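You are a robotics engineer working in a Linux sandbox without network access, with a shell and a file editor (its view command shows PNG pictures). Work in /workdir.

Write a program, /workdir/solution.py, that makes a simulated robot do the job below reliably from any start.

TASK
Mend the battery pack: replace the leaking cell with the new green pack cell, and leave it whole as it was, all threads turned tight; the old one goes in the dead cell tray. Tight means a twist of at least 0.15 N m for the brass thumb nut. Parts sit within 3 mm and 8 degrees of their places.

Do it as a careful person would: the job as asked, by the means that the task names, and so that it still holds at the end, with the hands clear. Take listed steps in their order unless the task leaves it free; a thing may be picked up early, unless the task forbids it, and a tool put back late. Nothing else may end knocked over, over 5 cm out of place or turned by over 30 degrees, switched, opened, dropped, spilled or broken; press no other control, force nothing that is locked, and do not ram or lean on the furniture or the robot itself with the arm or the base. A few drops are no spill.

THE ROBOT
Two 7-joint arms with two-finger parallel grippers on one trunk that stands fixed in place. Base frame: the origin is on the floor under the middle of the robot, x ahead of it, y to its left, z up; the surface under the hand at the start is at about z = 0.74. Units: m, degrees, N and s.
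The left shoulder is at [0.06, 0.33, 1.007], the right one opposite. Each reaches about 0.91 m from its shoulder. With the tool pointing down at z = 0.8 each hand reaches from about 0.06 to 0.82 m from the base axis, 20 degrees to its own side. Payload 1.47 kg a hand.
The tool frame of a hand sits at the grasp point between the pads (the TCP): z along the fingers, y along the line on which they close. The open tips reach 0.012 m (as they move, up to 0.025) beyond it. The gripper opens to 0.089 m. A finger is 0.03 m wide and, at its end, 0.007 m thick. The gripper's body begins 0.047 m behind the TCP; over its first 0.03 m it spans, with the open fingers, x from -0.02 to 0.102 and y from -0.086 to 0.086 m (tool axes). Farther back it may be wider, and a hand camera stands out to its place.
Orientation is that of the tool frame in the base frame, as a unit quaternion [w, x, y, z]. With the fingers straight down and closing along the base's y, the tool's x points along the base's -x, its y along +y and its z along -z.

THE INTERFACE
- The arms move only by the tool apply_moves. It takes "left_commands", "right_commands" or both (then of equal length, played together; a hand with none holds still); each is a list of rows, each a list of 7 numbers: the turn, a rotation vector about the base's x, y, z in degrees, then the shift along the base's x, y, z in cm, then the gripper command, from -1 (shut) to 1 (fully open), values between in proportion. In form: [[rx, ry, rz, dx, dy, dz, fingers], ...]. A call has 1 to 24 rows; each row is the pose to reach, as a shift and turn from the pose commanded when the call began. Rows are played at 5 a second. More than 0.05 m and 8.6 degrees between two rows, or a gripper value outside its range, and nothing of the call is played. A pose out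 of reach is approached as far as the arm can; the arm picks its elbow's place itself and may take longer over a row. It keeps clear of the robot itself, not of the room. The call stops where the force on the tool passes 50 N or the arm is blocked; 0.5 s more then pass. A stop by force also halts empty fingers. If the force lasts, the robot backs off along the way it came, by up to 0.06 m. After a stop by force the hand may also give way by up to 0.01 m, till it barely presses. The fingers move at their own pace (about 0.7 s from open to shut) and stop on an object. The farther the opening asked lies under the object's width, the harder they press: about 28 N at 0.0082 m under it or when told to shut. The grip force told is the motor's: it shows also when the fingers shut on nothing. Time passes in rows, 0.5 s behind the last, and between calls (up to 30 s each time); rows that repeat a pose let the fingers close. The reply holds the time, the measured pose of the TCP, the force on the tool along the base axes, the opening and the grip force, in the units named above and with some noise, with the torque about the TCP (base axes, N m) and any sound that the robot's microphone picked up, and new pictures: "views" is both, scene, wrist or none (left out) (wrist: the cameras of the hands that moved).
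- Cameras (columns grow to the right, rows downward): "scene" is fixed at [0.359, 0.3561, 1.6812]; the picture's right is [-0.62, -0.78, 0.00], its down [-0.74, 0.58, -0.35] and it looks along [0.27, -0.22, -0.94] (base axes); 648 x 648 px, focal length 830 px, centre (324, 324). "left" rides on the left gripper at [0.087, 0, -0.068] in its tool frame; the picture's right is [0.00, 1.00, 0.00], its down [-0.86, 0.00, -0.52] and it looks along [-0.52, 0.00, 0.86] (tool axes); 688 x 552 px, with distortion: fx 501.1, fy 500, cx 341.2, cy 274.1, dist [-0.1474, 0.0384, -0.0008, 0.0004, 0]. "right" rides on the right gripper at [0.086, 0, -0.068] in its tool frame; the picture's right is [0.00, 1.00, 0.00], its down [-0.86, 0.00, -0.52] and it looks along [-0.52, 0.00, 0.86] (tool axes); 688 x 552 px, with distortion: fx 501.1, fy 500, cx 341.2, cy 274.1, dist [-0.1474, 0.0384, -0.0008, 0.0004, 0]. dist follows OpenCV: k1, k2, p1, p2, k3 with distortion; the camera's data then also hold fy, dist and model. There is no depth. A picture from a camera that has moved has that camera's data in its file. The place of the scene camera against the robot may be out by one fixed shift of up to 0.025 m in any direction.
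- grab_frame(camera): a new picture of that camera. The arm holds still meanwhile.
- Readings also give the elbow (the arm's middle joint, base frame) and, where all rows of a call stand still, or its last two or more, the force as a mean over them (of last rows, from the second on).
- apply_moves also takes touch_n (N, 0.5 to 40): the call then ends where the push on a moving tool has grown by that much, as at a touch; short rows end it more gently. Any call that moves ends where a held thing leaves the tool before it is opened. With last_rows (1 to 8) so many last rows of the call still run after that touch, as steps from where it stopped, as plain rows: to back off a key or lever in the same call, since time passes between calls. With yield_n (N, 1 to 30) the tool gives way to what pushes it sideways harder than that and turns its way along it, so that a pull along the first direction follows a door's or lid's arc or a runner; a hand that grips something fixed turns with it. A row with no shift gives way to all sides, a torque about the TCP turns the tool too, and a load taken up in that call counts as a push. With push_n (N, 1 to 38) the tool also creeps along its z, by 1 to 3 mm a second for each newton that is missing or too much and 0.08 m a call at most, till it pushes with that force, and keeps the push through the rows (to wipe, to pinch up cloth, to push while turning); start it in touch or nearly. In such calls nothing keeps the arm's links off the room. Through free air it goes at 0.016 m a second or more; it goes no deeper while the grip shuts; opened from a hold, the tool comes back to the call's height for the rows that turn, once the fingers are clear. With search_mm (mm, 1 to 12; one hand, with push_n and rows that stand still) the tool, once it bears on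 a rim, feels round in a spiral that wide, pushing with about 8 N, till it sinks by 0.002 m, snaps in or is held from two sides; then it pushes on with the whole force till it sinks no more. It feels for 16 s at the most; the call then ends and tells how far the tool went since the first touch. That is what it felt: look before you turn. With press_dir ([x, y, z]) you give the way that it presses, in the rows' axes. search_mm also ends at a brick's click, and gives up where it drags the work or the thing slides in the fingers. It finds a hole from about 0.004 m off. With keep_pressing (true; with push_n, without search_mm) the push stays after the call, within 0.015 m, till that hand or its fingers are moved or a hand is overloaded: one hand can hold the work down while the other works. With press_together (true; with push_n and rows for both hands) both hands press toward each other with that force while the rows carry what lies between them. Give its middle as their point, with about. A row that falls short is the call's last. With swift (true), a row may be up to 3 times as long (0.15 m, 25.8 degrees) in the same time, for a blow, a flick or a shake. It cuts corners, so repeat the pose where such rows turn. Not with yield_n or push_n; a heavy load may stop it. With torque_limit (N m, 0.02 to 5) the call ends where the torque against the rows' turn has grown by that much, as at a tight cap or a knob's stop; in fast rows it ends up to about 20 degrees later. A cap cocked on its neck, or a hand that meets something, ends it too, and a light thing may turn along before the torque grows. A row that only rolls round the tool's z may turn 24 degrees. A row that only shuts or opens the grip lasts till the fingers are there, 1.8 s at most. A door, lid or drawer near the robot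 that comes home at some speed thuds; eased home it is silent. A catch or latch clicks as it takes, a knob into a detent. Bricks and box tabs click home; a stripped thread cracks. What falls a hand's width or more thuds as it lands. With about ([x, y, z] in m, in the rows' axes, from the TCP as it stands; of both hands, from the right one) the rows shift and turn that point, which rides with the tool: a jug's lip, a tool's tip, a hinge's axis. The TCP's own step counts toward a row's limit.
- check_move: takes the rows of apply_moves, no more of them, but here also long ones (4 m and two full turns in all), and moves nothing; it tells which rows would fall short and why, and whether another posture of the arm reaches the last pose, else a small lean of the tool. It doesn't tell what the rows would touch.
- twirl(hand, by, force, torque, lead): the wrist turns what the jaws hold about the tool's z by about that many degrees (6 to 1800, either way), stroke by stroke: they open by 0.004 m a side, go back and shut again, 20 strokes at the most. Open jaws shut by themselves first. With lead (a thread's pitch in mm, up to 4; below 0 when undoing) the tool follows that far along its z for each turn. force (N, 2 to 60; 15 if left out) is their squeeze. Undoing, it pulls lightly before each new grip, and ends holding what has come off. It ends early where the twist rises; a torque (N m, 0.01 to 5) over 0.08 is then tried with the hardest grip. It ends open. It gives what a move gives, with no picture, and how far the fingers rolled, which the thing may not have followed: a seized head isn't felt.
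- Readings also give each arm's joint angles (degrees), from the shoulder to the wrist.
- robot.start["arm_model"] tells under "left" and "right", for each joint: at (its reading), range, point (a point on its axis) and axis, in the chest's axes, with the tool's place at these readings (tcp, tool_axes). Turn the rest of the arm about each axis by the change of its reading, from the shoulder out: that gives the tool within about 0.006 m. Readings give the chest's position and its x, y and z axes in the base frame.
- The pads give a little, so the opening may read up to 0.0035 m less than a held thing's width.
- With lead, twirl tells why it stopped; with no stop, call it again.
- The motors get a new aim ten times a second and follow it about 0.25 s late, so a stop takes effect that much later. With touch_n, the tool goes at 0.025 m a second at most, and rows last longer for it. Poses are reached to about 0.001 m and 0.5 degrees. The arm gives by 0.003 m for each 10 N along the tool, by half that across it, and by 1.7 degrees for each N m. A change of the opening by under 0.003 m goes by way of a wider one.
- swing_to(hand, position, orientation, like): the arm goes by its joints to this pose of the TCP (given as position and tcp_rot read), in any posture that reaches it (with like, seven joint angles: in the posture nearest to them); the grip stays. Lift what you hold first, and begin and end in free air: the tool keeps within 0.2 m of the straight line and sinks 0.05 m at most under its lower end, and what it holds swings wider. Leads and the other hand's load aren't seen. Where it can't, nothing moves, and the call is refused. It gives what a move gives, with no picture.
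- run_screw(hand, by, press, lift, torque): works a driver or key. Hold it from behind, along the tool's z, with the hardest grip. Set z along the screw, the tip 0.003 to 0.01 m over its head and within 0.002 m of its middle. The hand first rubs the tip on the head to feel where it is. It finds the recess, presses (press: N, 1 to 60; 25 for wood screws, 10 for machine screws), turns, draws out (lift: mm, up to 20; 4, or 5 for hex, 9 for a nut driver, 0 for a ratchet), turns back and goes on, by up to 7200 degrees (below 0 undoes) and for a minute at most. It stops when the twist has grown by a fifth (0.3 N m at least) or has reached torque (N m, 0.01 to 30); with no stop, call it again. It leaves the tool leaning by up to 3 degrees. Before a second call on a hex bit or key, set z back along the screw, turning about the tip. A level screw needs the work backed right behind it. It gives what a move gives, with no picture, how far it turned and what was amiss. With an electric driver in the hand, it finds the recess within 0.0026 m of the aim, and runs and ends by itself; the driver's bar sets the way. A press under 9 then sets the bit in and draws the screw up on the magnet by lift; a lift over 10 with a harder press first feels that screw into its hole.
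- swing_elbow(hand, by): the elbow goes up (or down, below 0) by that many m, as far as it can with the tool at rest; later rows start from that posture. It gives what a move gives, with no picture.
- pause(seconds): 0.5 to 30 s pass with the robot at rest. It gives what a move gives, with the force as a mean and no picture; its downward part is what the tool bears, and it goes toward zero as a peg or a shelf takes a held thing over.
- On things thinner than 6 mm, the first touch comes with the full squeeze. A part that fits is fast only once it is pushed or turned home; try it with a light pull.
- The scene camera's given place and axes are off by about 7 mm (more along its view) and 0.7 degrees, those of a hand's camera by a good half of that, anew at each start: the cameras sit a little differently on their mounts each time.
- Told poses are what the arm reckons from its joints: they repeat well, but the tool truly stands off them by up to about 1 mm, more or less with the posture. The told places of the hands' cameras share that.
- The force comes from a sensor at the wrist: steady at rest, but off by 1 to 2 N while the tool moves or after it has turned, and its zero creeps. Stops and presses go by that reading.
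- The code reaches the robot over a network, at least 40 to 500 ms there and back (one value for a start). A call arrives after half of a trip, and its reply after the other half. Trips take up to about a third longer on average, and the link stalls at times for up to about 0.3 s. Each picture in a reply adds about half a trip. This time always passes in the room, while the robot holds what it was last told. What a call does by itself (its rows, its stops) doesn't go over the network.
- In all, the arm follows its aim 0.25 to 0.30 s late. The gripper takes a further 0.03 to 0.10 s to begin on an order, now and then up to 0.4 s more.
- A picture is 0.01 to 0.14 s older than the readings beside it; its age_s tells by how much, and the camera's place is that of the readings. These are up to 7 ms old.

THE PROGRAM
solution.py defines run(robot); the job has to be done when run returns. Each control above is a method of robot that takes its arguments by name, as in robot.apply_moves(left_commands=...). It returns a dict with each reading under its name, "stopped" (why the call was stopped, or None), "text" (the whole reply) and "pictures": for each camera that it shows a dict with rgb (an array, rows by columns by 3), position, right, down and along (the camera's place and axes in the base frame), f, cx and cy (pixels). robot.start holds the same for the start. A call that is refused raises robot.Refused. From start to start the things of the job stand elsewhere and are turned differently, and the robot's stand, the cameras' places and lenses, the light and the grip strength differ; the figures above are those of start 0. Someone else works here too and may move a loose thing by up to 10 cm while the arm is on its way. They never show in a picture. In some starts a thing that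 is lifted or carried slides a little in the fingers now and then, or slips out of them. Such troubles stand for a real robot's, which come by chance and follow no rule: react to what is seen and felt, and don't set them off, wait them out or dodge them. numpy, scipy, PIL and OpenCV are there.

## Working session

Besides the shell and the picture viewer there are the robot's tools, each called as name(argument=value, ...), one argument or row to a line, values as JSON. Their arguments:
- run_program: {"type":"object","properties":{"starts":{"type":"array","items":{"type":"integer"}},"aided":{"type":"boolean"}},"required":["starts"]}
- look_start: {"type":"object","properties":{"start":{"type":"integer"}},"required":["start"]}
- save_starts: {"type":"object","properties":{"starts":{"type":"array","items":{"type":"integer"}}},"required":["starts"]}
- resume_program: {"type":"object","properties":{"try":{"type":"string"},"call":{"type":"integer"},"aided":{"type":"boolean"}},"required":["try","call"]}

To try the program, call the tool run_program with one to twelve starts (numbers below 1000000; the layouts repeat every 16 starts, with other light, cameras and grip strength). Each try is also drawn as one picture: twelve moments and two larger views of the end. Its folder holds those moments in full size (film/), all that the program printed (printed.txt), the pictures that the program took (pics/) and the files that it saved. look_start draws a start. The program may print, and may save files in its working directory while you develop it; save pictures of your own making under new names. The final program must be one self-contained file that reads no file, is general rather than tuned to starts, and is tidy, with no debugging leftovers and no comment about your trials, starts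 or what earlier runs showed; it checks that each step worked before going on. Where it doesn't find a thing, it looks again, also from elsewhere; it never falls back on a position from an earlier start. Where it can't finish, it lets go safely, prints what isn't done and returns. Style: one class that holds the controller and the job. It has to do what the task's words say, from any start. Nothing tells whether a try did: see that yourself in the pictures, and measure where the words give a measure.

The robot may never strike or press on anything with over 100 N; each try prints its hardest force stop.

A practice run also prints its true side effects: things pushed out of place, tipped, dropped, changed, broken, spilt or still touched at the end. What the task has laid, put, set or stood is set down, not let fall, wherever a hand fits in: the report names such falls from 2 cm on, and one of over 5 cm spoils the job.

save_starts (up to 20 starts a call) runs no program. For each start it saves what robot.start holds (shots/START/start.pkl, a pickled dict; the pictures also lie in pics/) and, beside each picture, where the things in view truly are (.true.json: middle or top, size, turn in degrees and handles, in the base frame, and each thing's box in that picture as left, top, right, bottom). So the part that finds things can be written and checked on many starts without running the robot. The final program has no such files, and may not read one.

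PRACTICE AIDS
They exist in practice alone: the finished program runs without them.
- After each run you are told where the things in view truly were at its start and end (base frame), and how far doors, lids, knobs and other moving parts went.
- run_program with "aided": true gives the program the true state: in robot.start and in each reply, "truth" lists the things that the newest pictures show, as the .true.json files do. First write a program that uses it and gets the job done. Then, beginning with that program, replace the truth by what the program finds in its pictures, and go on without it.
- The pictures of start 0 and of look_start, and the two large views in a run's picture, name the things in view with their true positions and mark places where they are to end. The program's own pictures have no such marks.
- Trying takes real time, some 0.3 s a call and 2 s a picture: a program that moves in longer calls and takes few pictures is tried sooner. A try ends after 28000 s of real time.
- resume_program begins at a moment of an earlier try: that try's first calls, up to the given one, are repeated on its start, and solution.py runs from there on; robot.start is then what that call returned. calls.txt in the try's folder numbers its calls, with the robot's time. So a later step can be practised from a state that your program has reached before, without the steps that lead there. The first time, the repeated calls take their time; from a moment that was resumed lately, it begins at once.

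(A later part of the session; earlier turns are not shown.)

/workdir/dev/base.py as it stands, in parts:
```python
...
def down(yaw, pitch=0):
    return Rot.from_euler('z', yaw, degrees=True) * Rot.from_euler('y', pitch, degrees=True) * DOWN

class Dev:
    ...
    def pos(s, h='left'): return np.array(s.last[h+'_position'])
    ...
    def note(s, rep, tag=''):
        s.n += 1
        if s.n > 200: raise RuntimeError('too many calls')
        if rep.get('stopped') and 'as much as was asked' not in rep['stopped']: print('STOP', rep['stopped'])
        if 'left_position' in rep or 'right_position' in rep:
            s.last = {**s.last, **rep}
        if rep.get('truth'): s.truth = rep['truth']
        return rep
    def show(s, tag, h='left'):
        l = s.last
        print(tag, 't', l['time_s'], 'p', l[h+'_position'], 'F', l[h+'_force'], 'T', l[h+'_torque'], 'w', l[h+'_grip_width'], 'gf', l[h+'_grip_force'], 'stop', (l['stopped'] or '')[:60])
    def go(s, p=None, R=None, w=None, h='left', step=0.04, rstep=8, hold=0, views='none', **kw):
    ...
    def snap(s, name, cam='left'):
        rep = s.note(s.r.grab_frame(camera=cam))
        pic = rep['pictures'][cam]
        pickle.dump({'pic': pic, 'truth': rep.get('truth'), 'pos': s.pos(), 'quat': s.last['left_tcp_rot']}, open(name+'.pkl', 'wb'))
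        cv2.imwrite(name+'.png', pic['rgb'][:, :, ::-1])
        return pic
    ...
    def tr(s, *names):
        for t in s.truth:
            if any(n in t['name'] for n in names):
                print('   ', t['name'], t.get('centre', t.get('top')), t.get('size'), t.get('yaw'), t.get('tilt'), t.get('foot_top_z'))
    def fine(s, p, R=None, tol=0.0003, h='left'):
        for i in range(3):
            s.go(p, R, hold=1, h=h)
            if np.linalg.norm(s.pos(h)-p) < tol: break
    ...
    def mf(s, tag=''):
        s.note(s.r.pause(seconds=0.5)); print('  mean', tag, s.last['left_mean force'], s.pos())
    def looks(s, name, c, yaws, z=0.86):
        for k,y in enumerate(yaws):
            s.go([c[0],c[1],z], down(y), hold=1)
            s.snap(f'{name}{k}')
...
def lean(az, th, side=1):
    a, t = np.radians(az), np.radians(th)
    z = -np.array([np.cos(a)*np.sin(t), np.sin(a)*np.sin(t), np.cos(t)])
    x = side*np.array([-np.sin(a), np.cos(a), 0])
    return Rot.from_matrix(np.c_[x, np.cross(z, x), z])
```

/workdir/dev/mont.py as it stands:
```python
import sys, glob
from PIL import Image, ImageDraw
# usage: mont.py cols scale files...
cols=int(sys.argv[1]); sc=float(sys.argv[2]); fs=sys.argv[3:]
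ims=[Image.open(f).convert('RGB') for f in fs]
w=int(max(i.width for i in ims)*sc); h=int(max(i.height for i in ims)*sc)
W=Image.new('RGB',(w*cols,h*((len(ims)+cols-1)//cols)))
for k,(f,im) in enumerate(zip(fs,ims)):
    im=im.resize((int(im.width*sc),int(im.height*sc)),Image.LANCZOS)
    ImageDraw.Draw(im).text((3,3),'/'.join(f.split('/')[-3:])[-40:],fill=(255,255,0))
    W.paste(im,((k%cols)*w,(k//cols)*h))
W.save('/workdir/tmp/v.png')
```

```bash
cd /workdir; cut -c1-450 runs/009_start0/printed.txt | head -12
```

```text
[-97.6, -51.2, 104.4, 118.1, 58.5, 62.0, 52.4] [0.142, 0.1021, 1.181]
{'stopped': None, 'text': 'right hand would fall short: row 1, 2, 3 (row 1: joint 7 at its end (1 is at the shoulder); short by 0.128 m and 80.0 degrees; another posture of the arm reaches the last pose)', 'right hand would fall short': 'row 1, 2, 3 (row 1: joint 7 at its end (1 is at the shoulder); short by 0.128 m and 80.0 degrees; another posture of the arm reaches the last pose)', 'pictures': {}}
-105 1 25 right hand would fall short: row 1, 2, 3 (row 1: joint 7 at its end (1 is at the shoulder); short by 0.128 m and 80.0 degrees; another posture of the arm reaches the last pose)
-105 1 35 right hand would fall short: row 1, 2, 3 (row 1: joint 7 at its end (1 is at the shoulder); short by 0.116 m and 78.0 degrees; another posture of the arm reaches the last pose)
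-105 1 45 right hand would fall short: row 1, 2, 3 (row 1: joint 7 at its end (1 is at the shoulder); short by 0.103 m and 73.0 degrees; another posture of the arm reaches the last pose)
-105 1 55 every row is in reach
-105 -1 25 every row is in reach
-105 -1 35 every row is in reach
-105 -1 45 every row is in reach
-105 -1 55 every row is in reach
-130 1 25 right hand would fall short: row 1, 2, 3 (row 1: joint 7 at its end (1 is at the shoulder); short by 0.097 m and 51.0 degrees; another posture of the arm reaches the last pose)
-130 1 35 right hand would fall short: row 1, 2, 3 (row 1: joint 7 at its end (1 is at the shoulder); short by 0.082 m and 45.0 degrees; another posture of the arm reaches the last pose)
```

```bash
cd /workdir; cat >> dev/base.py <<'EOF'

def press(d, tip, az=-120, th=40, f=20):
    R = lean(az, th, -1); zt = R.apply([0,0,1]); p = tip-zt*0.025
    d.go(p-zt*0.05+[0,0,0.06], R, h='right', w=0)
    d.go(p+[0,0,0.012], R, h='right', hold=1)
    d.go(p+[0,0,-0.008], R, h='right', step=0.001, touch_n=3); d.show('rtouch','right')
    rep = d.note(d.r.apply_moves(right_commands=[[0,0,0,0,0,0,-1]]*6, push_n=f, press_dir=[0,0,-1], keep_pressing=True)); d.show('rpress','right')
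    return R
def pull(d, tag, dz=0.014, lim=25):
    p = d.pos()
    for k in range(int(dz/0.001)):
        g = d.g(d.grip['left'])
        rep = d.note(d.r.apply_moves(left_commands=[[0,0,0,0,0,0.1,g]]))
        print(tag, k, rep['left_position'], rep['left_force'], rep['left_torque'], rep['right_position'], rep['right_force'], [l for l in rep['text'].split('\n') if 'sound' in l or 'hear' in l])
        if abs(rep['left_force'][2])>lim: return False
    return abs(rep['left_force'][2])<2.5
EOF
cat dev/base.py > solution.py; cat >> solution.py <<'EOF'

def run(robot):
    d = Dev(robot)
    c = np.array([0.535,0.194,0]); Y=-105
    P = lambda x,y,z: c+Rot.from_euler('z',Y,degrees=True).apply([x,y,z])
    d.go(P(0,0,0.90), down(Y), w=0.034)
    d.go([0.42,-0.1,0.95], h='right', w=0)
    R = press(d, P(0.050,-0.038,0.752))
    d.snap('r0','right'); d.snap('s0','scene')
    d.go(P(0,0,0.84), down(Y), w=0.034)
    d.fine(P(0,0,0.811)); d.snap('b0'); d.mf()
    d.go(w=0, hold=1); d.show('grip')
    d.snap('s1','scene'); d.tr('board','base')
    if not pull(d,'board'): return
    d.go(P(0,0,0.87), step=0.01); d.mf(); d.snap('b1'); d.tr('board','base')
    d.go(d.pos('right')+[0,0,0.03], h='right', step=0.01)
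    d.go(d.pos('right')+[-0.03,-0.1,0.1], h='right')
    d.go([0.35,-0.3,1.0], h='right')
    d.go([0.40,0.12,0.87], down(-90))
    d.go([0.40,0.12,0.785])
    d.go([0.40,0.12,0.76], step=0.0015, touch_n=2); d.show('set')
    d.go(w=0.04, hold=2)
    d.go([0.40,0.12,0.86], w=0.0888); d.snap('b2'); d.tr('board','base')
    d.looks('nb', c, [-15,-105,-195], 0.85); d.tr('cell','bar')
    d.go(P(0.019,0,0.85), down(Y+90), w=0.02)
    d.fine(P(0.019,0,0.7975)); d.snap(f'bar0'); d.mf()
    d.go(w=0, hold=1); d.show('grip')
    pull(d,'bar', 0.01)
    d.snap('bar1'); d.tr('bar','base')
EOF
```

```text
(no output)
```

resume_program(
  try="007_start0",
  call=110,
  aided=true,
)

```text
start 0: the program ran to its end; ended at 421 s after 64 calls; force stops 1, the hardest at 50 N; side effects: pack bar1 is still touched; picture: runs/010_start0/film.png
truly, at the start (base frame, m): battery pack base middle [0.539, 0.198, 0.776], turned -110.0 degrees; battery pack cover middle [0.539, 0.198, 0.789], turned -110.0 degrees; green pack cell middle [0.57, 0.024, 0.749], turned -68.0 degrees; brass thumb nut middle [0.56, 0.258, 0.809], turned -110.0 degrees; brass thumb nut middle [0.517, 0.138, 0.809], turned -110.0 degrees; dead cell tray top [0.656, 0.395, 0.744], turned 90.0 degrees; battery box switch middle [0.686, -0.119, 0.827], turned to -12.0 degrees (shut -12.0, open 12.0); yellow rig plug middle [0.569, -0.094, 0.745], turned 90.0 degrees; yellow banana lead middle [0.458, -0.12, 0.742]; yellow rig plug middle [0.569, -0.146, 0.745], turned 90.0 degrees; battery box middle [0.716, -0.12, 0.782], turned -90.0 degrees; black rig plug middle [0.577, -0.204, 0.745], turned 90.0 degrees; black banana lead middle [0.466, -0.23, 0.742]; black rig plug middle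 [0.577, -0.256, 0.745], turned 90.0 degrees; ammeter middle [0.716, -0.252, 0.802], turned -90.0 degrees; spare cell holder middle [0.666, 0.27, 0.749], turned -90.0 degrees
truly, at the end (base frame, m): battery pack base middle [0.535, 0.195, 0.776], turned -104.0 degrees; battery pack cover middle [0.39, 0.299, 0.773], turned -90.0 degrees; green pack cell middle [0.503, 0.203, 0.761], turned -104.0 degrees; green pack cell middle [0.57, 0.024, 0.749], turned -68.0 degrees; green pack cell middle [0.567, 0.187, 0.761], turned -104.0 degrees; cell clamp bar middle [0.539, 0.214, 0.776], turned -104.0 degrees; cell clamp bar middle [0.531, 0.177, 0.785], turned -104.0 degrees; brass thumb nut middle [0.502, 0.4, 0.747], turned -104.0 degrees; brass thumb nut middle [0.55, 0.399, 0.747], turned -100.0 degrees; leaking cell middle [0.535, 0.195, 0.761], turned -104.0 degrees; dead cell tray top [0.656, 0.395, 0.744], turned 90.0 degrees; spare cell holder middle [0.666, 0.27, 0.749], turned -90.0 degrees; dead cell tray middle [0.656, 0.395, 0.752], turned -90.0 degrees; yellow rig plug middle [0.569, -0.094, 0.745], turned 90.0 degrees; black banana lead middle [0.466, -0.23, 0.742]; yellow banana lead middle [0.458, -0.12, 0.742]
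truly, parts that move: battery box switch turns from -12 (shut) to 12 (open) degrees: -12 at the start, -12 to -12 on the way, -12 at the end
 0.044, 0.02] -90.0 0 [0.74, 0.761]
    green pack cell [0.503, 0.203, 0.761] [0.065, 0.018, 0.018] -105.0 0 [0.752, 0.77]
    green pack cell [0.57, 0.024, 0.749] [0.065, 0.018, 0.018] -68.0 0 [0.74, 0.758]
    green pack cell [0.567, 0.186, 0.761] [0.065, 0.018, 0.018] -105.0 0 [0.752, 0.77]
    cell clamp bar [0.54, 0.212, 0.776] [0.01, 0.113, 0.01] -105.0 0 [0.771, 0.781]
    cell clamp bar [0.53, 0.176, 0.776] [0.01, 0.113, 0.01] -105.0 0 [0.771, 0.781]
    leaking cell [0.535, 0.194, 0.761] [0.065, 0.018, 0.018] -105.0 0 [0.752, 0.77]
    dead cell tray [0.656, 0.395, 0.744] [0.112, 0.078] 90.0 None None
    spare cell holder [0.666, 0.27, 0.749] [0.09, 0.05, 0.019] -90.0 0 [0.74, 0.759]
    dead cell tray [0.656, 0.395, 0.752] [0.12, 0.085, 0.025] -90.0 0 [0.74, 0.765]
STOP stopped in row 3 (left hand): the force on the tool passed its limit at 50 N (the readings are from after the stop); the commanded pose is now the measured one
  mean  [0.15, -0.87, 1.87] [0.5303 0.1752 0.7982]
grip t 412.4 p [0.5303, 0.1743, 0.7981] F [0.1, -2.3, 2.0] T [-0.09, 0.14, 0.0] w 0.01 gf 28.9 stop 
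bar 0 [0.5303, 0.1744, 0.7981] [-0.3, -2.8, 0.6] [-0.11, 0.1, 0.01] [0.3501, -0.3, 1.0] [-0.4, -0.4, -0.6] []
bar 1 [0.5302, 0.1754, 0.7981] [-0.5, -1.5, -1.9] [-0.09, 0.08, 0.04] [0.3501, -0.3, 1.0] [-0.4, -0.5, -0.6] []
bar 2 [0.5305, 0.1757, 0.7989] [0.0, -0.3, -4.5] [-0.12, 0.1, 0.07] [0.3502, -0.2999, 0.9999] [-0.4, -0.3, -0.7] []
bar 3 [0.5304, 0.1757, 0.8002] [0.2, -0.2, -4.2] [-0.12, 0.13, 0.07] [0.3501, -0.2999, 1.0] [-0.7, -0.4, -0.6] []
bar 4 [0.5305, 0.1755, 0.8009] [0.0, -0.4, -4.6] [-0.07, 0.1, 0.06] [0.3502, -0.2999, 1.0] [-0.4, -0.2, -0.5] []
bar 5 [0.5305, 0.1756, 0.8018] [0.0, -0.3, -4.4] [-0.11, 0.09, 0.07] [0.3502, -0.2999, 1.0] [-0.4, -0.4, -0.7] []
bar 6 [0.5307, 0.1756, 0.8045] [0.2, -0.5, -0.6] [0.0, 0.11, 0.08] [0.3501, -0.3, 1.0] [-0.5, -0.5, -0.7] ['heard: pop']
bar 7 [0.5304, 0.1757, 0.8054] [0.2, -0.6, -0.5] [0.02, 0.11, 0.07] [0.3501, -0.2999, 1.0] [-0.6, -0.6, -0.6] []
bar 8 [0.5306, 0.1759, 0.8067] [0.2, -0.2, -0.7] [-0.04, 0.1, 0.07] [0.3501, -0.2999, 1.0] [-0.8, -0.4, -0.7] []
bar 9 [0.5306, 0.1756, 0.8075] [0.0, -0.2, -0.9] [-0.05, 0.09, 0.07] [0.3501, -0.2999, 1.0] [-0.8, -0.2, -0.7] []
    battery pack base [0.535, 0.195, 0.776] [0.154, 0.128, 0.072] -104.0 0 [0.74, 0.812]
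    cell clamp bar [0.539, 0.214, 0.776] [0.01, 0.113, 0.01] -104.0 0 [0.771, 0.781]
    cell clamp bar [0.53, 0.177, 0.785] [0.01, 0.113, 0.01] -104.0 0 [0.78, 0.79]
```

```bash
cd /workdir; cut -c1-170 runs/010_start0/printed.txt | head -32; python3 dev/mont.py 2 1 runs/010_start0/{s1,b0,b1,nb0,nb1,bar0}.png
```

```text
rtouch t 356.8 p [0.4775, 0.1414, 0.7694] F [-0.5, -0.5, -0.1] T [0.09, -0.08, -0.03] w 0.0 gf 22.3 stop stopped in row 17 (right hand): the force on the tool change
rpress t 358.6 p [0.4777, 0.1418, 0.7691] F [-6.3, -8.0, 20.3] T [0.12, 0.02, 0.0] w 0.0 gf 22.7 stop 
  mean  [-0.19, 0.07, -0.03] [0.5349 0.194  0.8109]
grip t 363.3 p [0.5346, 0.1937, 0.8111] F [0.2, -0.3, 0.2] T [0.02, -0.02, 0.0] w 0.022 gf 28.1 stop 
    battery pack base [0.535, 0.194, 0.776] [0.154, 0.128, 0.072] -105.0 0 [0.74, 0.812]
    protection board [0.535, 0.194, 0.787] [0.098, 0.044, 0.02] -105.0 0 [0.776, 0.797]
board 0 [0.5346, 0.1937, 0.8111] [0.2, -1.7, -2.4] [0.03, -0.03, 0.02] [0.4777, 0.1419, 0.7691] [-6.2, -7.8, 20.3] []
board 1 [0.5346, 0.1937, 0.8111] [0.0, -2.4, -5.7] [0.03, -0.07, 0.01] [0.4777, 0.1419, 0.7691] [-6.3, -7.8, 20.5] []
board 2 [0.5345, 0.1939, 0.8136] [0.2, 0.1, -0.3] [-0.02, 0.02, -0.01] [0.4777, 0.1419, 0.7691] [-6.0, -7.7, 20.1] ['heard: pop']
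board 3 [0.5345, 0.1938, 0.8137] [0.2, 0.1, -0.3] [-0.01, 0.02, -0.02] [0.4777, 0.1419, 0.7691] [-6.1, -7.6, 20.0] []
board 4 [0.5343, 0.1936, 0.815] [0.1, 0.0, -0.2] [0.01, 0.0, -0.01] [0.4777, 0.1419, 0.7691] [-6.0, -7.7, 20.2] []
board 5 [0.5352, 0.1933, 0.8165] [0.2, 0.1, 0.2] [-0.01, 0.02, -0.02] [0.4777, 0.1419, 0.7691] [-6.0, -7.8, 20.2] []
board 6 [0.5349, 0.1933, 0.8178] [0.2, 0.1, 0.0] [0.0, 0.02, -0.01] [0.4777, 0.1419, 0.7691] [-6.1, -7.5, 20.3] []
board 7 [0.5349, 0.1933, 0.8176] [0.2, 0.2, 0.0] [-0.03, 0.02, -0.02] [0.4777, 0.1419, 0.7691] [-5.9, -7.5, 20.0] []
board 8 [0.5348, 0.1939, 0.819] [0.1, 0.2, -0.2] [-0.02, 0.01, -0.02] [0.4777, 0.1419, 0.7691] [-6.0, -7.8, 20.2] []
board 9 [0.5355, 0.1936, 0.8205] [0.2, 0.4, -0.4] [-0.04, 0.02, -0.02] [0.4777, 0.1419, 0.7691] [-6.0, -7.6, 20.1] []
board 10 [0.5353, 0.1937, 0.8217] [-0.1, 0.3, -0.2] [-0.03, -0.02, -0.03] [0.4777, 0.1419, 0.7691] [-6.1, -7.8, 20.3] []
board 11 [0.5352, 0.1936, 0.8232] [0.1, 0.1, -0.4] [0.0, 0.01, -0.01] [0.4777, 0.1419, 0.7691] [-6.0, -7.7, 20.2] []
board 12 [0.5352, 0.1939, 0.8232] [0.2, 0.2, -0.3] [-0.02, 0.03, -0.01] [0.4777, 0.1419, 0.7691] [-6.0, -7.6, 20.2] []
board 13 [0.5354, 0.1943, 0.8244] [0.2, 0.0, -0.4] [0.02, 0.02, -0.01] [0.4778, 0.1419, 0.7691] [-6.1, -7.6, 20.4] []
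  mean  [0.18, 0.2, -0.3] [0.535  0.1935 0.8707]
    battery pack base [0.535, 0.194, 0.776] [0.154, 0.128, 0.072] -105.0 0 [0.74, 0.812]
    protection board [0.536, 0.194, 0.846] [0.098, 0.044, 0.02] -105.0 0 [0.836, 0.857]
set t 389.3 p [0.4, 0.1195, 0.7748] F [-0.3, 0.3, 0.0] T [-0.03, -0.04, 0.01] w 0.022 gf 28.3 stop stopped in row 9 (left hand): the force on the tool changed 
    battery pack base [0.535, 0.194, 0.776] [0.154, 0.128, 0.072] -105.0 0 [0.74, 0.812]
    protection board [0.4, 0.12, 0.75] [0.098, 0.044, 0.02] -90.0 0 [0.74, 0.761]
    green pack cell [0.503, 0.203, 0.761] [0.065, 0.018, 0.018] -105.0 0 [0.752, 0.77]
    green pack cell [0.57, 0.024, 0.749] [0.065, 0.018, 0.018] -68.0 0 [0.74, 0.758]
    green pack cell [0.567, 0.186, 0.761] [0.065, 0.018, 0.018] -105.0 0 [0.752, 0.77]
    cell clamp bar [0.54, 0.212, 0.776] [0.01, 0.113, 0.01] -105.0 0 [0.771, 0.781]
    cell clamp bar [0.53, 0.176, 0.776] [0.01, 0.113, 0.01] -105.0 0 [0.771, 0.781]
    leaking cell [0.535, 0.194, 0.761] [0.065, 0.018, 0.018] -105.0 0 [0.752, 0.77]
```

View /workdir/tmp/v.png

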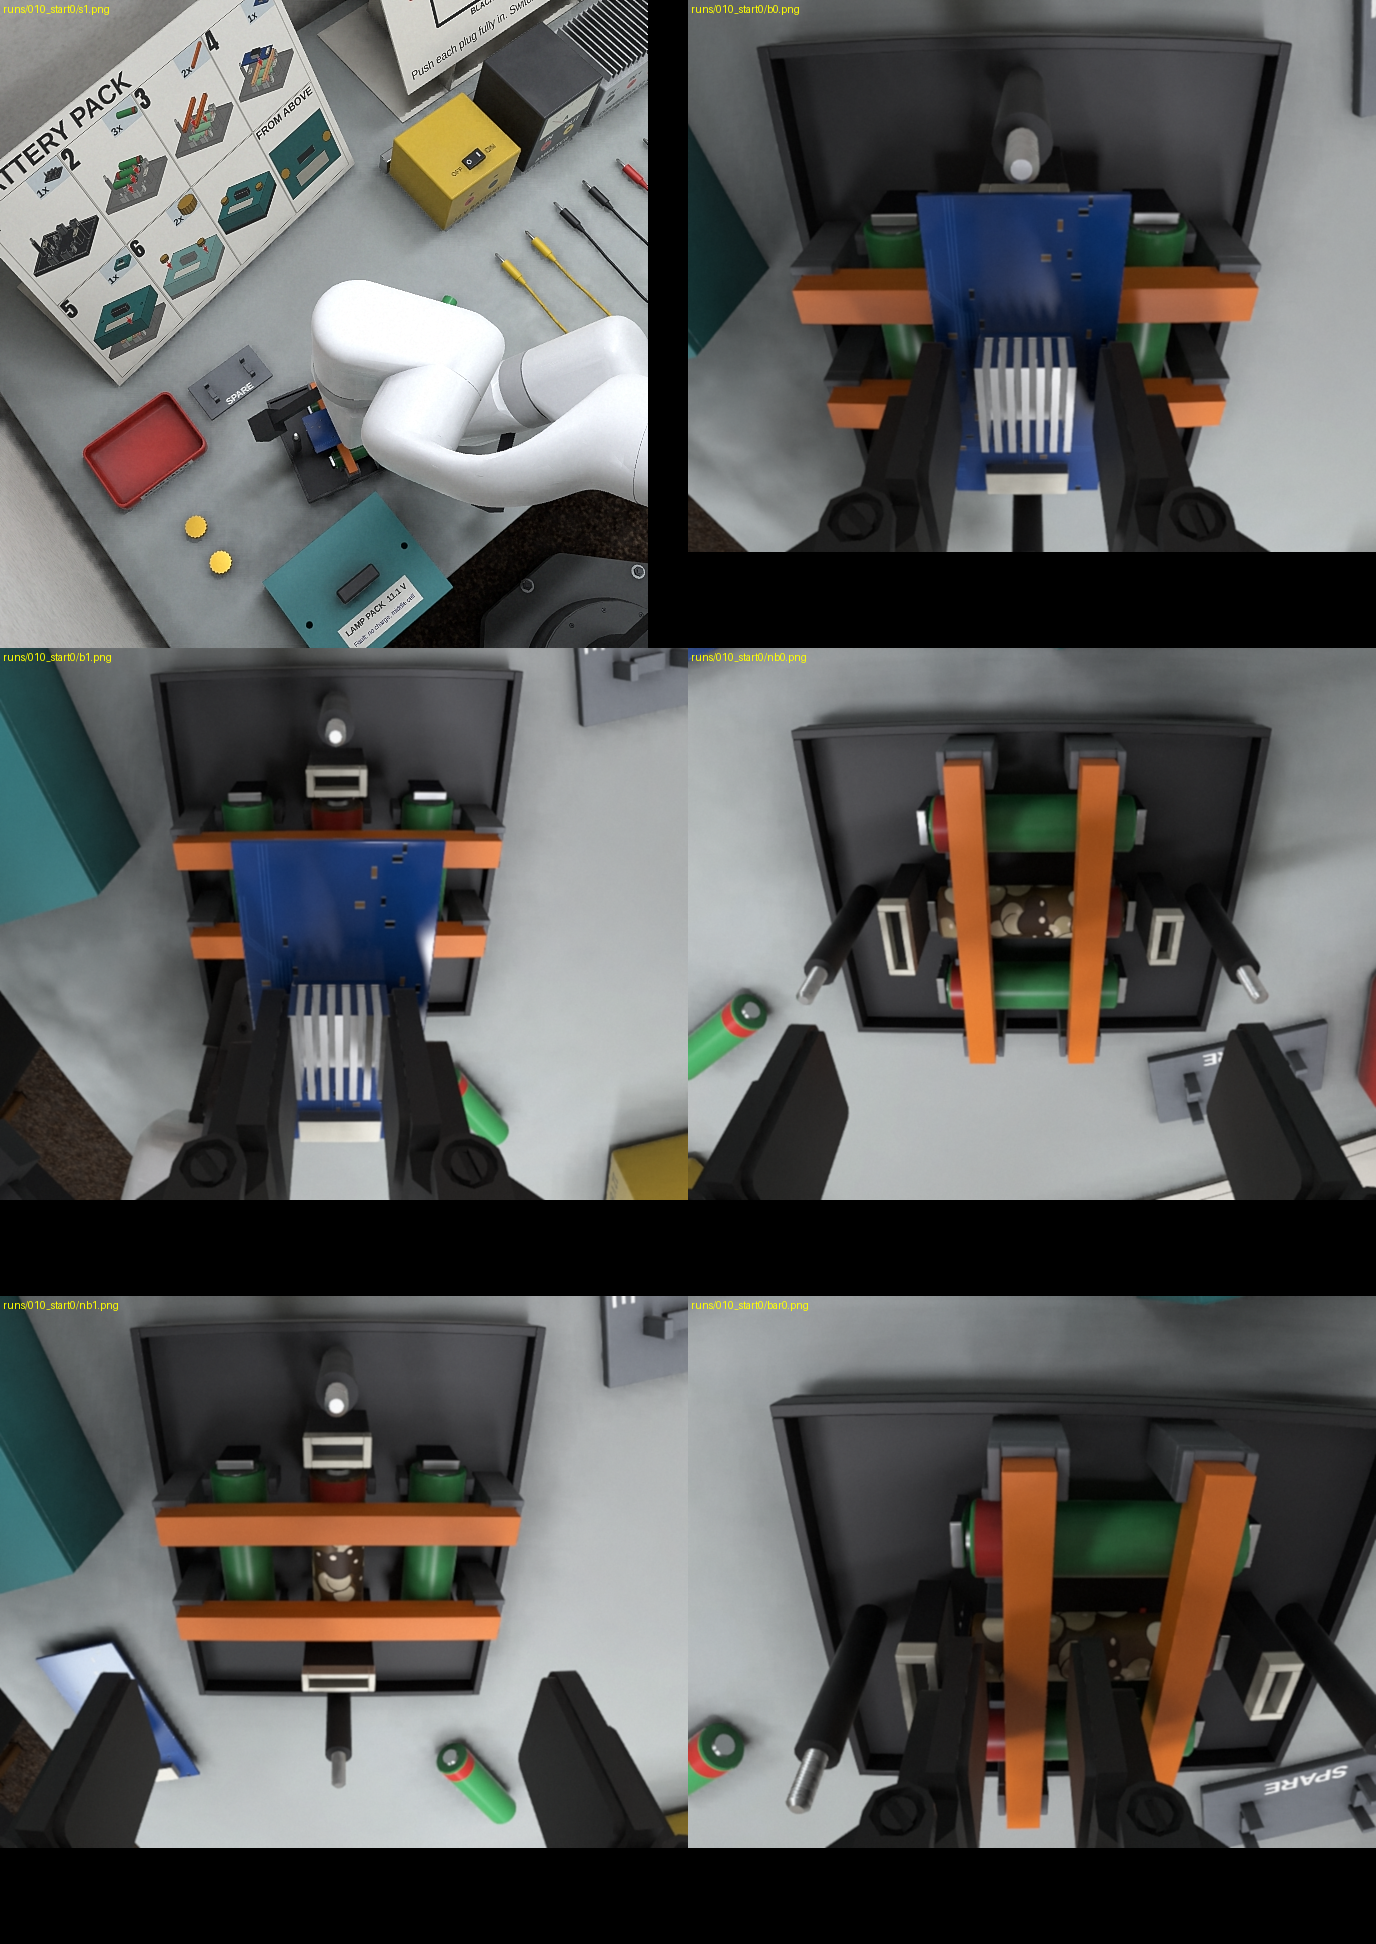

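```bash
cd /workdir; tail -1 runs/010_start0/calls.txt; cat >> dev/base.py <<'EOF'
def pull(d, tag, dz=0.008, lim=25, sign=1):
    for k in range(int(dz/0.001)):
        g = d.g(d.grip['left'])
        rep = d.note(d.r.apply_moves(left_commands=[[0,0,0,0,0,0.1*sign,g]]))
        snd = [l for l in rep['text'].split('\n') if 'hear' in l]
        print(tag, k, rep['left_position'], rep['left_force'], snd)
        if abs(rep['left_force'][2])>lim: return False
        if snd and sign>0: return True
    return abs(rep['left_force'][2])<2.5
def unpress(d):
    d.go(d.pos('right')+[0,0,0.03], h='right', step=0.01)
    d.go(d.pos('right')+[-0.03,-0.1,0.08], h='right')
    d.go([0.40,-0.2,0.95], h='right')
def setdown(d, q, R, z0, w):
    d.go(list(q)+[0.86], R); d.go(list(q)+[z0])
    d.go(list(q)+[z0-0.02], step=0.0015, touch_n=2); d.show('set')
    d.go(w=w, hold=1)
    d.go(list(q)+[0.85])
EOF
cat dev/base.py > solution.py; cat >> solution.py <<'EOF'

def run(robot):
    d = Dev(robot)
    c = np.array([0.535,0.195,0]); Y=-104.3
    P = lambda x,y,z: c+Rot.from_euler('z',Y,degrees=True).apply([x,y,z])
    d.go(d.pos()+[0,0,0.04], step=0.01); d.snap('bar1up'); d.mf()
    setdown(d, [0.60,0.075], down(0), 0.775, 0.025); d.snap('bar1dn'); d.tr('bar','base')
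    d.go(P(-0.019,0,0.86), down(Y-90), w=0.017)
    d.snap('bar2a')
    d.go([0.42,-0.1,0.95], h='right', w=0)
    press(d, P(0.050,-0.038,0.752), f=15)
    d.fine(P(-0.019,0,0.815)); d.snap('bar2b')
    d.go(P(-0.019,0,0.794), step=0.001, touch_n=2); d.show('bar touch')
    d.fine(P(-0.019,0,max(0.7975,d.pos()[2]+0.001)))
    d.go(w=0, hold=1); d.show('grip')
    if not pull(d,'bar'): return
    d.go(d.pos()+[0,0,0.04], step=0.01); d.snap('bar2up')
    unpress(d)
    setdown(d, [0.52,0.33], down(Y-90), 0.775, 0.025); d.snap('bar2dn'); d.tr('bar','base')
    d.go(w=0.0888)
    d.looks('nc', c, [Y-180,Y-90,Y+90,Y], 0.84); d.tr('cell','base')
    d.go(P(0,0,0.85), down(Y), w=0.026)
    press(d, P(0.050,-0.038,0.752), f=15)
    d.fine(P(0,0,0.805)); d.snap('cell_a')
    d.go(P(0,0,0.774), step=0.001, touch_n=2); d.show('cell touch')
    d.fine(P(0,0,max(0.780,d.pos()[2]+0.001))); d.snap('cell_b')
    d.go(w=0, hold=1); d.show('grip')
    if not pull(d,'cell'): return
    d.go(d.pos()+[0,0,0.06], step=0.01); d.snap('cell_up'); d.mf()
    unpress(d)
    setdown(d, [0.656,0.395], down(-90), 0.785, 0.028); d.snap('cell_dn'); d.tr('cell','base')
    d.go(w=0.0888)
    d.go([c[0],c[1],0.87])
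    d.looks('ne', c, [Y-180,Y-90,Y+90,Y], 0.83); d.tr('cell','base')
EOF
```

```text
174 420.5 s grab_frame
```

resume_program(
  try="010_start0",
  call=174,
  aided=true,
)

```text
start 0: the program ran to its end; ended at 524 s after 76 calls; force stops 1, the hardest at 50 N; side effects: pack base is still touched; pack cell bad is still touched; picture: runs/011_start0/film.png
truly, at the start (base frame, m): battery pack base middle [0.539, 0.198, 0.776], turned -110.0 degrees; battery pack cover middle [0.539, 0.198, 0.789], turned -110.0 degrees; green pack cell middle [0.57, 0.024, 0.749], turned -68.0 degrees; brass thumb nut middle [0.56, 0.258, 0.809], turned -110.0 degrees; brass thumb nut middle [0.517, 0.138, 0.809], turned -110.0 degrees; dead cell tray top [0.656, 0.395, 0.744], turned 90.0 degrees; battery box switch middle [0.686, -0.119, 0.827], turned to -12.0 degrees (shut -12.0, open 12.0); yellow rig plug middle [0.569, -0.094, 0.745], turned 90.0 degrees; yellow banana lead middle [0.458, -0.12, 0.742]; yellow rig plug middle [0.569, -0.146, 0.745], turned 90.0 degrees; battery box middle [0.716, -0.12, 0.782], turned -90.0 degrees; black rig plug middle [0.577, -0.204, 0.745], turned 90.0 degrees; black banana lead middle [0.466, -0.23, 0.742]; black rig plug middle [0.577, -0.256, 0.745], turned 90.0 degrees; ammeter middle [0.716, -0.252, 0.802], turned -90.0 degrees; spare cell holder middle [0.666, 0.27, 0.749], turned -90.0 degrees
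truly, at the end (base frame, m): battery pack base middle [0.535, 0.195, 0.779], turned -104.0 degrees; battery pack cover middle [0.39, 0.299, 0.773], turned -90.0 degrees; green pack cell middle [0.503, 0.203, 0.764], turned -104.0 degrees; green pack cell middle [0.57, 0.024, 0.749], turned -68.0 degrees; green pack cell middle [0.567, 0.187, 0.765], turned -104.0 degrees; cell clamp bar middle [0.52, 0.33, 0.745], turned -104.0 degrees; cell clamp bar middle [0.601, 0.075, 0.745], turned -90.0 degrees; protection board middle [0.4, 0.12, 0.75], turned -90.0 degrees; brass thumb nut middle [0.502, 0.4, 0.747], turned -104.0 degrees; brass thumb nut middle [0.55, 0.399, 0.747], turned -100.0 degrees; leaking cell middle [0.535, 0.195, 0.766], turned -104.0 degrees; dead cell tray top [0.656, 0.395, 0.744], turned 90.0 degrees; spare cell holder middle [0.666, 0.27, 0.749], turned -90.0 degrees; dead cell tray middle [0.656, 0.395, 0.752], turned -90.0 degrees; yellow rig plug middle [0.569, -0.094, 0.745], turned 90.0 degrees; yellow banana lead middle [0.458, -0.12, 0.742]
truly, parts that move: battery box switch turns from -12 (shut) to 12 (open) degrees: -12 at the start, -12 to -12 on the way, -12 at the end
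1, 0.2, 0.2] []
bar 1 [0.5397, 0.2135, 0.7999] [0.2, 0.1, 0.3] []
bar 2 [0.5392, 0.2136, 0.8012] [0.0, 0.3, 0.1] []
bar 3 [0.54, 0.2127, 0.8022] [0.1, 0.1, 0.1] []
bar 4 [0.5401, 0.2132, 0.8038] [-0.2, -0.2, 0.0] []
bar 5 [0.5397, 0.2129, 0.8054] [-0.3, 0.0, 0.0] []
bar 6 [0.5397, 0.2131, 0.8053] [-0.2, -0.2, 0.1] []
bar 7 [0.5396, 0.2132, 0.8067] [0.0, 0.1, 0.1] []
set t 475.1 p [0.5205, 0.3301, 0.7685] F [-0.1, 0.1, 0.4] T [-0.02, -0.01, -0.01] w 0.01 gf 28.0 stop stopped in row 7 (left hand): the force on the tool changed 
    battery pack base [0.535, 0.195, 0.776] [0.154, 0.128, 0.072] -104.0 0 [0.74, 0.812]
    cell clamp bar [0.52, 0.33, 0.745] [0.01, 0.113, 0.01] -104.0 0 [0.74, 0.75]
    battery pack base [0.535, 0.195, 0.776] [0.154, 0.128, 0.072] -104.0 0 [0.74, 0.812]
    green pack cell [0.503, 0.203, 0.761] [0.065, 0.018, 0.018] -104.0 0 [0.752, 0.77]
    green pack cell [0.57, 0.024, 0.749] [0.065, 0.018, 0.018] -68.0 0 [0.74, 0.758]
    green pack cell [0.567, 0.187, 0.761] [0.065, 0.018, 0.018] -104.0 0 [0.752, 0.77]
    cell clamp bar [0.52, 0.33, 0.745] [0.01, 0.113, 0.01] -104.0 0 [0.74, 0.75]
    cell clamp bar [0.601, 0.075, 0.745] [0.01, 0.113, 0.01] -90.0 0 [0.74, 0.75]
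    leaking cell [0.535, 0.195, 0.761] [0.065, 0.018, 0.018] -104.0 0 [0.752, 0.77]
    dead cell tray [0.656, 0.395, 0.744] [0.112, 0.078] 90.0 None None
    spare cell holder [0.666, 0.27, 0.749] [0.09, 0.05, 0.019] -90.0 0 [0.74, 0.759]
    dead cell tray [0.656, 0.395, 0.752] [0.12, 0.085, 0.025] -90.0 0 [0.74, 0.765]
rtouch t 503.5 p [0.478, 0.1418, 0.7695] F [0.1, -0.3, 0.2] T [0.04, 0.01, 0.03] w 0.0 gf 22.7 stop stopped in row 17 (right hand): the force on the tool change
rpress t 505.3 p [0.4783, 0.1422, 0.7692] F [-4.3, -5.8, 15.1] T [0.07, 0.07, 0.08] w 0.0 gf 23.0 stop 
cell touch t 513.4 p [0.5353, 0.1948, 0.7854] F [0.0, 0.0, 0.2] T [0.0, 0.01, 0.0] w 0.0256 gf 0.1 stop stopped in row 2 (left hand): the force on the tool changed 
grip t 517.9 p [0.5343, 0.1951, 0.7868] F [-1.2, 0.2, 0.1] T [0.02, 0.07, -0.01] w 0.0172 gf 27.6 stop 
cell 0 [0.5343, 0.1951, 0.7868] [-1.4, 0.4, 0.0] []
cell 1 [0.5343, 0.1951, 0.7868] [-0.8, -1.6, -2.7] []
cell 2 [0.5343, 0.1953, 0.7868] [-0.2, -2.1, -6.0] []
cell 3 [0.5343, 0.1953, 0.7876] [-0.4, -0.2, -7.2] []
cell 4 [0.5346, 0.1952, 0.7893] [-0.9, -1.2, -8.3] []
cell 5 [0.5345, 0.1952, 0.7903] [0.3, -0.9, -8.3] []
cell 6 [0.5347, 0.1951, 0.7906] [-2.1, -1.0, -8.6] []
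cell 7 [0.5343, 0.1948, 0.7918] [-0.7, -0.5, -8.3] []
```

```bash
cd /workdir; cut -c1-170 runs/011_start0/printed.txt | head -14; python3 dev/mont.py 2 1 runs/011_start0/{bar1up,nc2,nc3,cell_b}.png
```

```text
  mean  [0.2, -0.3, -0.56] [0.5307 0.1759 0.8476]
set t 428.1 p [0.6006, 0.0753, 0.7677] F [0.1, 0.3, 0.1] T [-0.03, 0.04, -0.01] w 0.01 gf 28.0 stop stopped in row 7 (left hand): the force on the tool changed 
    battery pack base [0.535, 0.195, 0.776] [0.154, 0.128, 0.072] -104.0 0 [0.74, 0.812]
    cell clamp bar [0.539, 0.214, 0.776] [0.01, 0.113, 0.01] -104.0 0 [0.771, 0.781]
    cell clamp bar [0.601, 0.075, 0.745] [0.01, 0.113, 0.01] -90.0 0 [0.74, 0.75]
rtouch t 444.4 p [0.4778, 0.1425, 0.7695] F [0.6, -0.1, 1.0] T [-0.01, 0.08, 0.05] w 0.0 gf 22.9 stop stopped in row 17 (right hand): the force on the tool change
rpress t 446.2 p [0.478, 0.1427, 0.7692] F [-3.7, -5.7, 15.5] T [0.05, 0.18, 0.13] w 0.0 gf 22.6 stop 
bar touch t 453.8 p [0.5396, 0.2133, 0.7979] F [-0.4, 0.2, 0.1] T [-0.03, -0.05, 0.01] w 0.0172 gf 0.1 stop stopped in row 19 (left hand): the force on the tool changed
grip t 458.0 p [0.5397, 0.2138, 0.7989] F [0.2, 0.3, 0.1] T [-0.04, 0.04, -0.01] w 0.01 gf 27.7 stop 
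bar 0 [0.5397, 0.2137, 0.8001] [0.1, 0.2, 0.2] []
bar 1 [0.5397, 0.2135, 0.7999] [0.2, 0.1, 0.3] []
bar 2 [0.5392, 0.2136, 0.8012] [0.0, 0.3, 0.1] []
bar 3 [0.54, 0.2127, 0.8022] [0.1, 0.1, 0.1] []
bar 4 [0.5401, 0.2132, 0.8038] [-0.2, -0.2, 0.0] []
```

View /workdir/tmp/v.png

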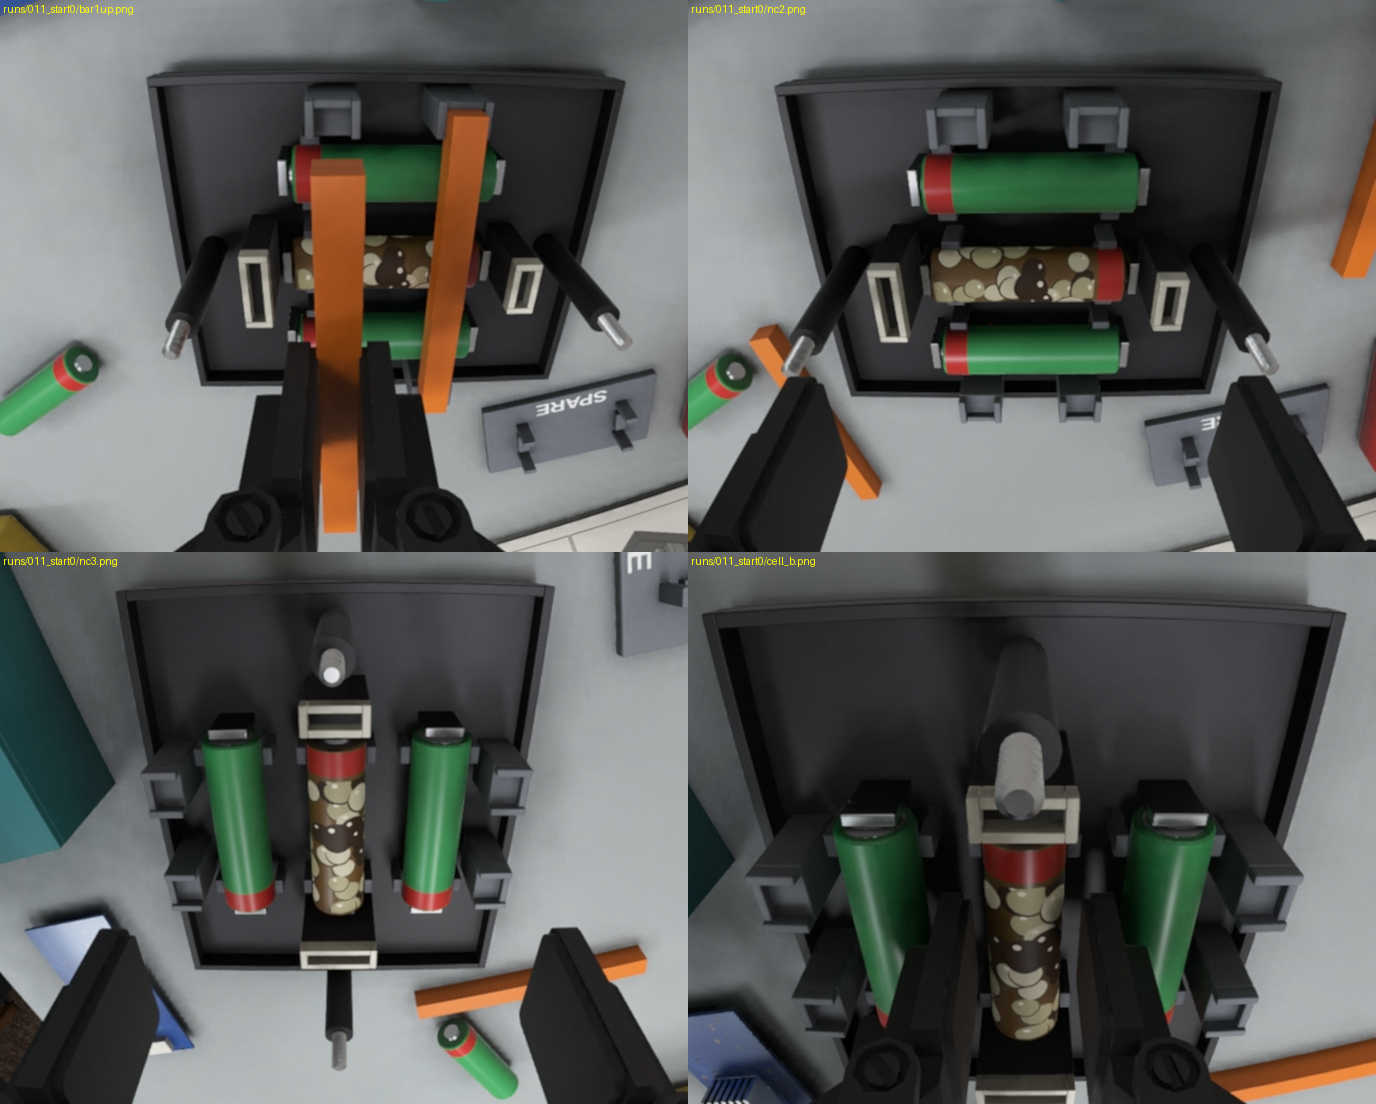

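```bash
cd /workdir; tail -1 runs/011_start0/calls.txt; grep -n " 49[0-9]\.[0-9] s" runs/011_start0/calls.txt; python3 - <<'EOF'
s=open('dev/base.py').read()
s=s.replace("""        s.n += 1
""","""        s.n += 1
        snd = [l for l in rep['text'].split('\\n') if 'heard' in l]
        if snd: print('SOUND', snd, [k for k in rep if 'hear' in k])
""")
open('dev/base.py','w').write(s)
EOF
cat dev/base.py > solution.py; cat >> solution.py <<'EOF'

def run(robot):
    d = Dev(robot)
    c = np.array([0.535,0.195,0]); Y=-104.3
    P = lambda x,y,z: c+Rot.from_euler('z',Y,degrees=True).apply([x,y,z])
    d.go(P(0,0,0.85), down(Y), w=0.0225)
    press(d, P(0.050,-0.034,0.752), az=-115, th=35, f=30)
    d.fine(P(0,0,0.800)); d.snap('cell_a'); d.snap('r0','right')
    d.go(P(0,0,0.777), step=0.001, touch_n=2); d.show('cell touch')
    d.fine(P(0,0,max(0.780,d.pos()[2]+0.001))); d.snap('cell_b')
    d.go(w=0, hold=1); d.show('grip')
    if not pull(d,'cell',0.012): return
    d.go(d.pos()+[0,0,0.06], step=0.01); d.snap('cell_up'); d.mf()
    unpress(d)
    setdown(d, [0.656,0.395], down(-90), 0.785, 0.028); d.snap('cell_dn'); d.tr('cell','base')
    d.go(w=0.0888)
    d.go([c[0],c[1],0.87])
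    d.looks('ne', c, [Y-180,Y-90,Y+90,Y], 0.83); d.tr('cell','base')
EOF
```

```text
250 524.2 s apply_moves
224:224 491.1 s apply_moves
225:225 491.1 s grab_frame
226:226 494.4 s apply_moves
227:227 494.4 s grab_frame
228:228 495.8 s apply_moves
229:229 498.2 s apply_moves
230:230 499.6 s apply_moves
```

resume_program(
  try="011_start0",
  call=227,
  aided=true,
)

```text
start 0: the program ran to its end; ended at 554 s after 44 calls; force stops 0; side effects: none; picture: runs/012_start0/film.png
truly, at the start (base frame, m): battery pack base middle [0.539, 0.198, 0.776], turned -110.0 degrees; battery pack cover middle [0.539, 0.198, 0.789], turned -110.0 degrees; green pack cell middle [0.57, 0.024, 0.749], turned -68.0 degrees; brass thumb nut middle [0.56, 0.258, 0.809], turned -110.0 degrees; brass thumb nut middle [0.517, 0.138, 0.809], turned -110.0 degrees; dead cell tray top [0.656, 0.395, 0.744], turned 90.0 degrees; battery box switch middle [0.686, -0.119, 0.827], turned to -12.0 degrees (shut -12.0, open 12.0); yellow rig plug middle [0.569, -0.094, 0.745], turned 90.0 degrees; yellow banana lead middle [0.458, -0.12, 0.742]; yellow rig plug middle [0.569, -0.146, 0.745], turned 90.0 degrees; battery box middle [0.716, -0.12, 0.782], turned -90.0 degrees; black rig plug middle [0.577, -0.204, 0.745], turned 90.0 degrees; black banana lead middle [0.466, -0.23, 0.742]; black rig plug middle [0.577, -0.256, 0.745], turned 90.0 degrees; ammeter middle [0.716, -0.252, 0.802], turned -90.0 degrees; spare cell holder middle [0.666, 0.27, 0.749], turned -90.0 degrees
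truly, at the end (base frame, m): battery pack base middle [0.535, 0.195, 0.776], turned -104.0 degrees; battery pack cover middle [0.39, 0.299, 0.773], turned -90.0 degrees; green pack cell middle [0.503, 0.203, 0.761], turned -104.0 degrees; green pack cell middle [0.57, 0.024, 0.749], turned -68.0 degrees; green pack cell middle [0.567, 0.187, 0.761], turned -104.0 degrees; cell clamp bar middle [0.52, 0.33, 0.745], turned -104.0 degrees; cell clamp bar middle [0.601, 0.075, 0.745], turned -90.0 degrees; protection board middle [0.4, 0.12, 0.75], turned -90.0 degrees; brass thumb nut middle [0.502, 0.4, 0.747], turned -104.0 degrees; brass thumb nut middle [0.55, 0.399, 0.747], turned -100.0 degrees; leaking cell middle [0.654, 0.395, 0.753], turned -90.0 degrees; dead cell tray top [0.656, 0.395, 0.744], turned 90.0 degrees; spare cell holder middle [0.666, 0.27, 0.749], turned -90.0 degrees; black banana lead middle [0.466, -0.23, 0.742]; yellow banana lead middle [0.458, -0.12, 0.742]; dead cell tray middle [0.656, 0.395, 0.752], turned -90.0 degrees
truly, parts that move: battery box switch turns from -12 (shut) to 12 (open) degrees: -12 at the start, -12 to -12 on the way, -12 at the end
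7, -1.0, 1.9] T [-0.01, 0.01, -0.01] w 0.0224 gf 0.2 stop stopped in row 19 (left hand): the force on the tool changed
grip t 515.5 p [0.5346, 0.1953, 0.7837] F [-1.6, -0.5, 0.1] T [0.01, 0.06, -0.02] w 0.0184 gf 28.3 stop 
cell 0 [0.5346, 0.1953, 0.7837] [-1.7, -0.4, 0.1] []
cell 1 [0.5346, 0.1953, 0.7837] [-2.5, -0.1, 0.1] []
cell 2 [0.5346, 0.1953, 0.7837] [-2.1, -0.1, -3.2] []
cell 3 [0.5344, 0.1954, 0.784] [-2.4, 0.1, -5.2] []
cell 4 [0.5347, 0.1952, 0.786] [-1.5, 1.6, -8.3] []
cell 5 [0.5348, 0.1952, 0.7866] [-2.6, 1.0, -8.7] []
cell 6 [0.5345, 0.1952, 0.7877] [-0.9, -0.5, -8.3] []
SOUND ['heard: pop'] ['heard']
cell 7 [0.5347, 0.1954, 0.7898] [-5.3, 0.5, -2.4] ['heard: pop']
  mean  [0.02, -0.34, -0.42] [0.5347 0.1957 0.8515]
set t 537.1 p [0.6556, 0.3953, 0.7752] F [-0.1, 0.1, -0.1] T [-0.01, -0.03, 0.01] w 0.0184 gf 27.5 stop stopped in row 9 (left hand): the force on the tool changed 
    battery pack base [0.535, 0.195, 0.776] [0.154, 0.128, 0.072] -104.0 0 [0.74, 0.812]
    green pack cell [0.503, 0.203, 0.761] [0.065, 0.018, 0.018] -104.0 0 [0.752, 0.77]
    green pack cell [0.57, 0.024, 0.749] [0.065, 0.018, 0.018] -68.0 0 [0.74, 0.758]
    green pack cell [0.567, 0.187, 0.761] [0.065, 0.018, 0.018] -104.0 0 [0.752, 0.771]
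    cell clamp bar [0.52, 0.33, 0.745] [0.01, 0.113, 0.01] -104.0 0 [0.74, 0.75]
    leaking cell [0.654, 0.395, 0.753] [0.065, 0.018, 0.018] -90.0 14 [0.742, 0.764]
    dead cell tray [0.656, 0.395, 0.744] [0.112, 0.078] 90.0 None None
    dead cell tray [0.656, 0.395, 0.752] [0.12, 0.085, 0.025] -90.0 0 [0.74, 0.765]
    spare cell holder [0.666, 0.27, 0.749] [0.09, 0.05, 0.019] -90.0 0 [0.74, 0.759]
    battery pack base [0.535, 0.195, 0.776] [0.154, 0.128, 0.072] -104.0 0 [0.74, 0.812]
    green pack cell [0.503, 0.203, 0.761] [0.065, 0.018, 0.018] -104.0 0 [0.752, 0.77]
    green pack cell [0.57, 0.024, 0.749] [0.065, 0.018, 0.018] -68.0 0 [0.74, 0.758]
    green pack cell [0.567, 0.187, 0.761] [0.065, 0.018, 0.018] -104.0 0 [0.752, 0.771]
    cell clamp bar [0.52, 0.33, 0.745] [0.01, 0.113, 0.01] -104.0 0 [0.74, 0.75]
    cell clamp bar [0.601, 0.075, 0.745] [0.01, 0.113, 0.01] -90.0 0 [0.74, 0.75]
    leaking cell [0.654, 0.395, 0.753] [0.065, 0.018, 0.018] -90.0 14 [0.742, 0.764]
    dead cell tray [0.656, 0.395, 0.744] [0.112, 0.078] 90.0 None None
    spare cell holder [0.666, 0.27, 0.749] [0.09, 0.05, 0.019] -90.0 0 [0.74, 0.759]
    dead cell tray [0.656, 0.395, 0.752] [0.12, 0.085, 0.025] -90.0 0 [0.74, 0.765]
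```

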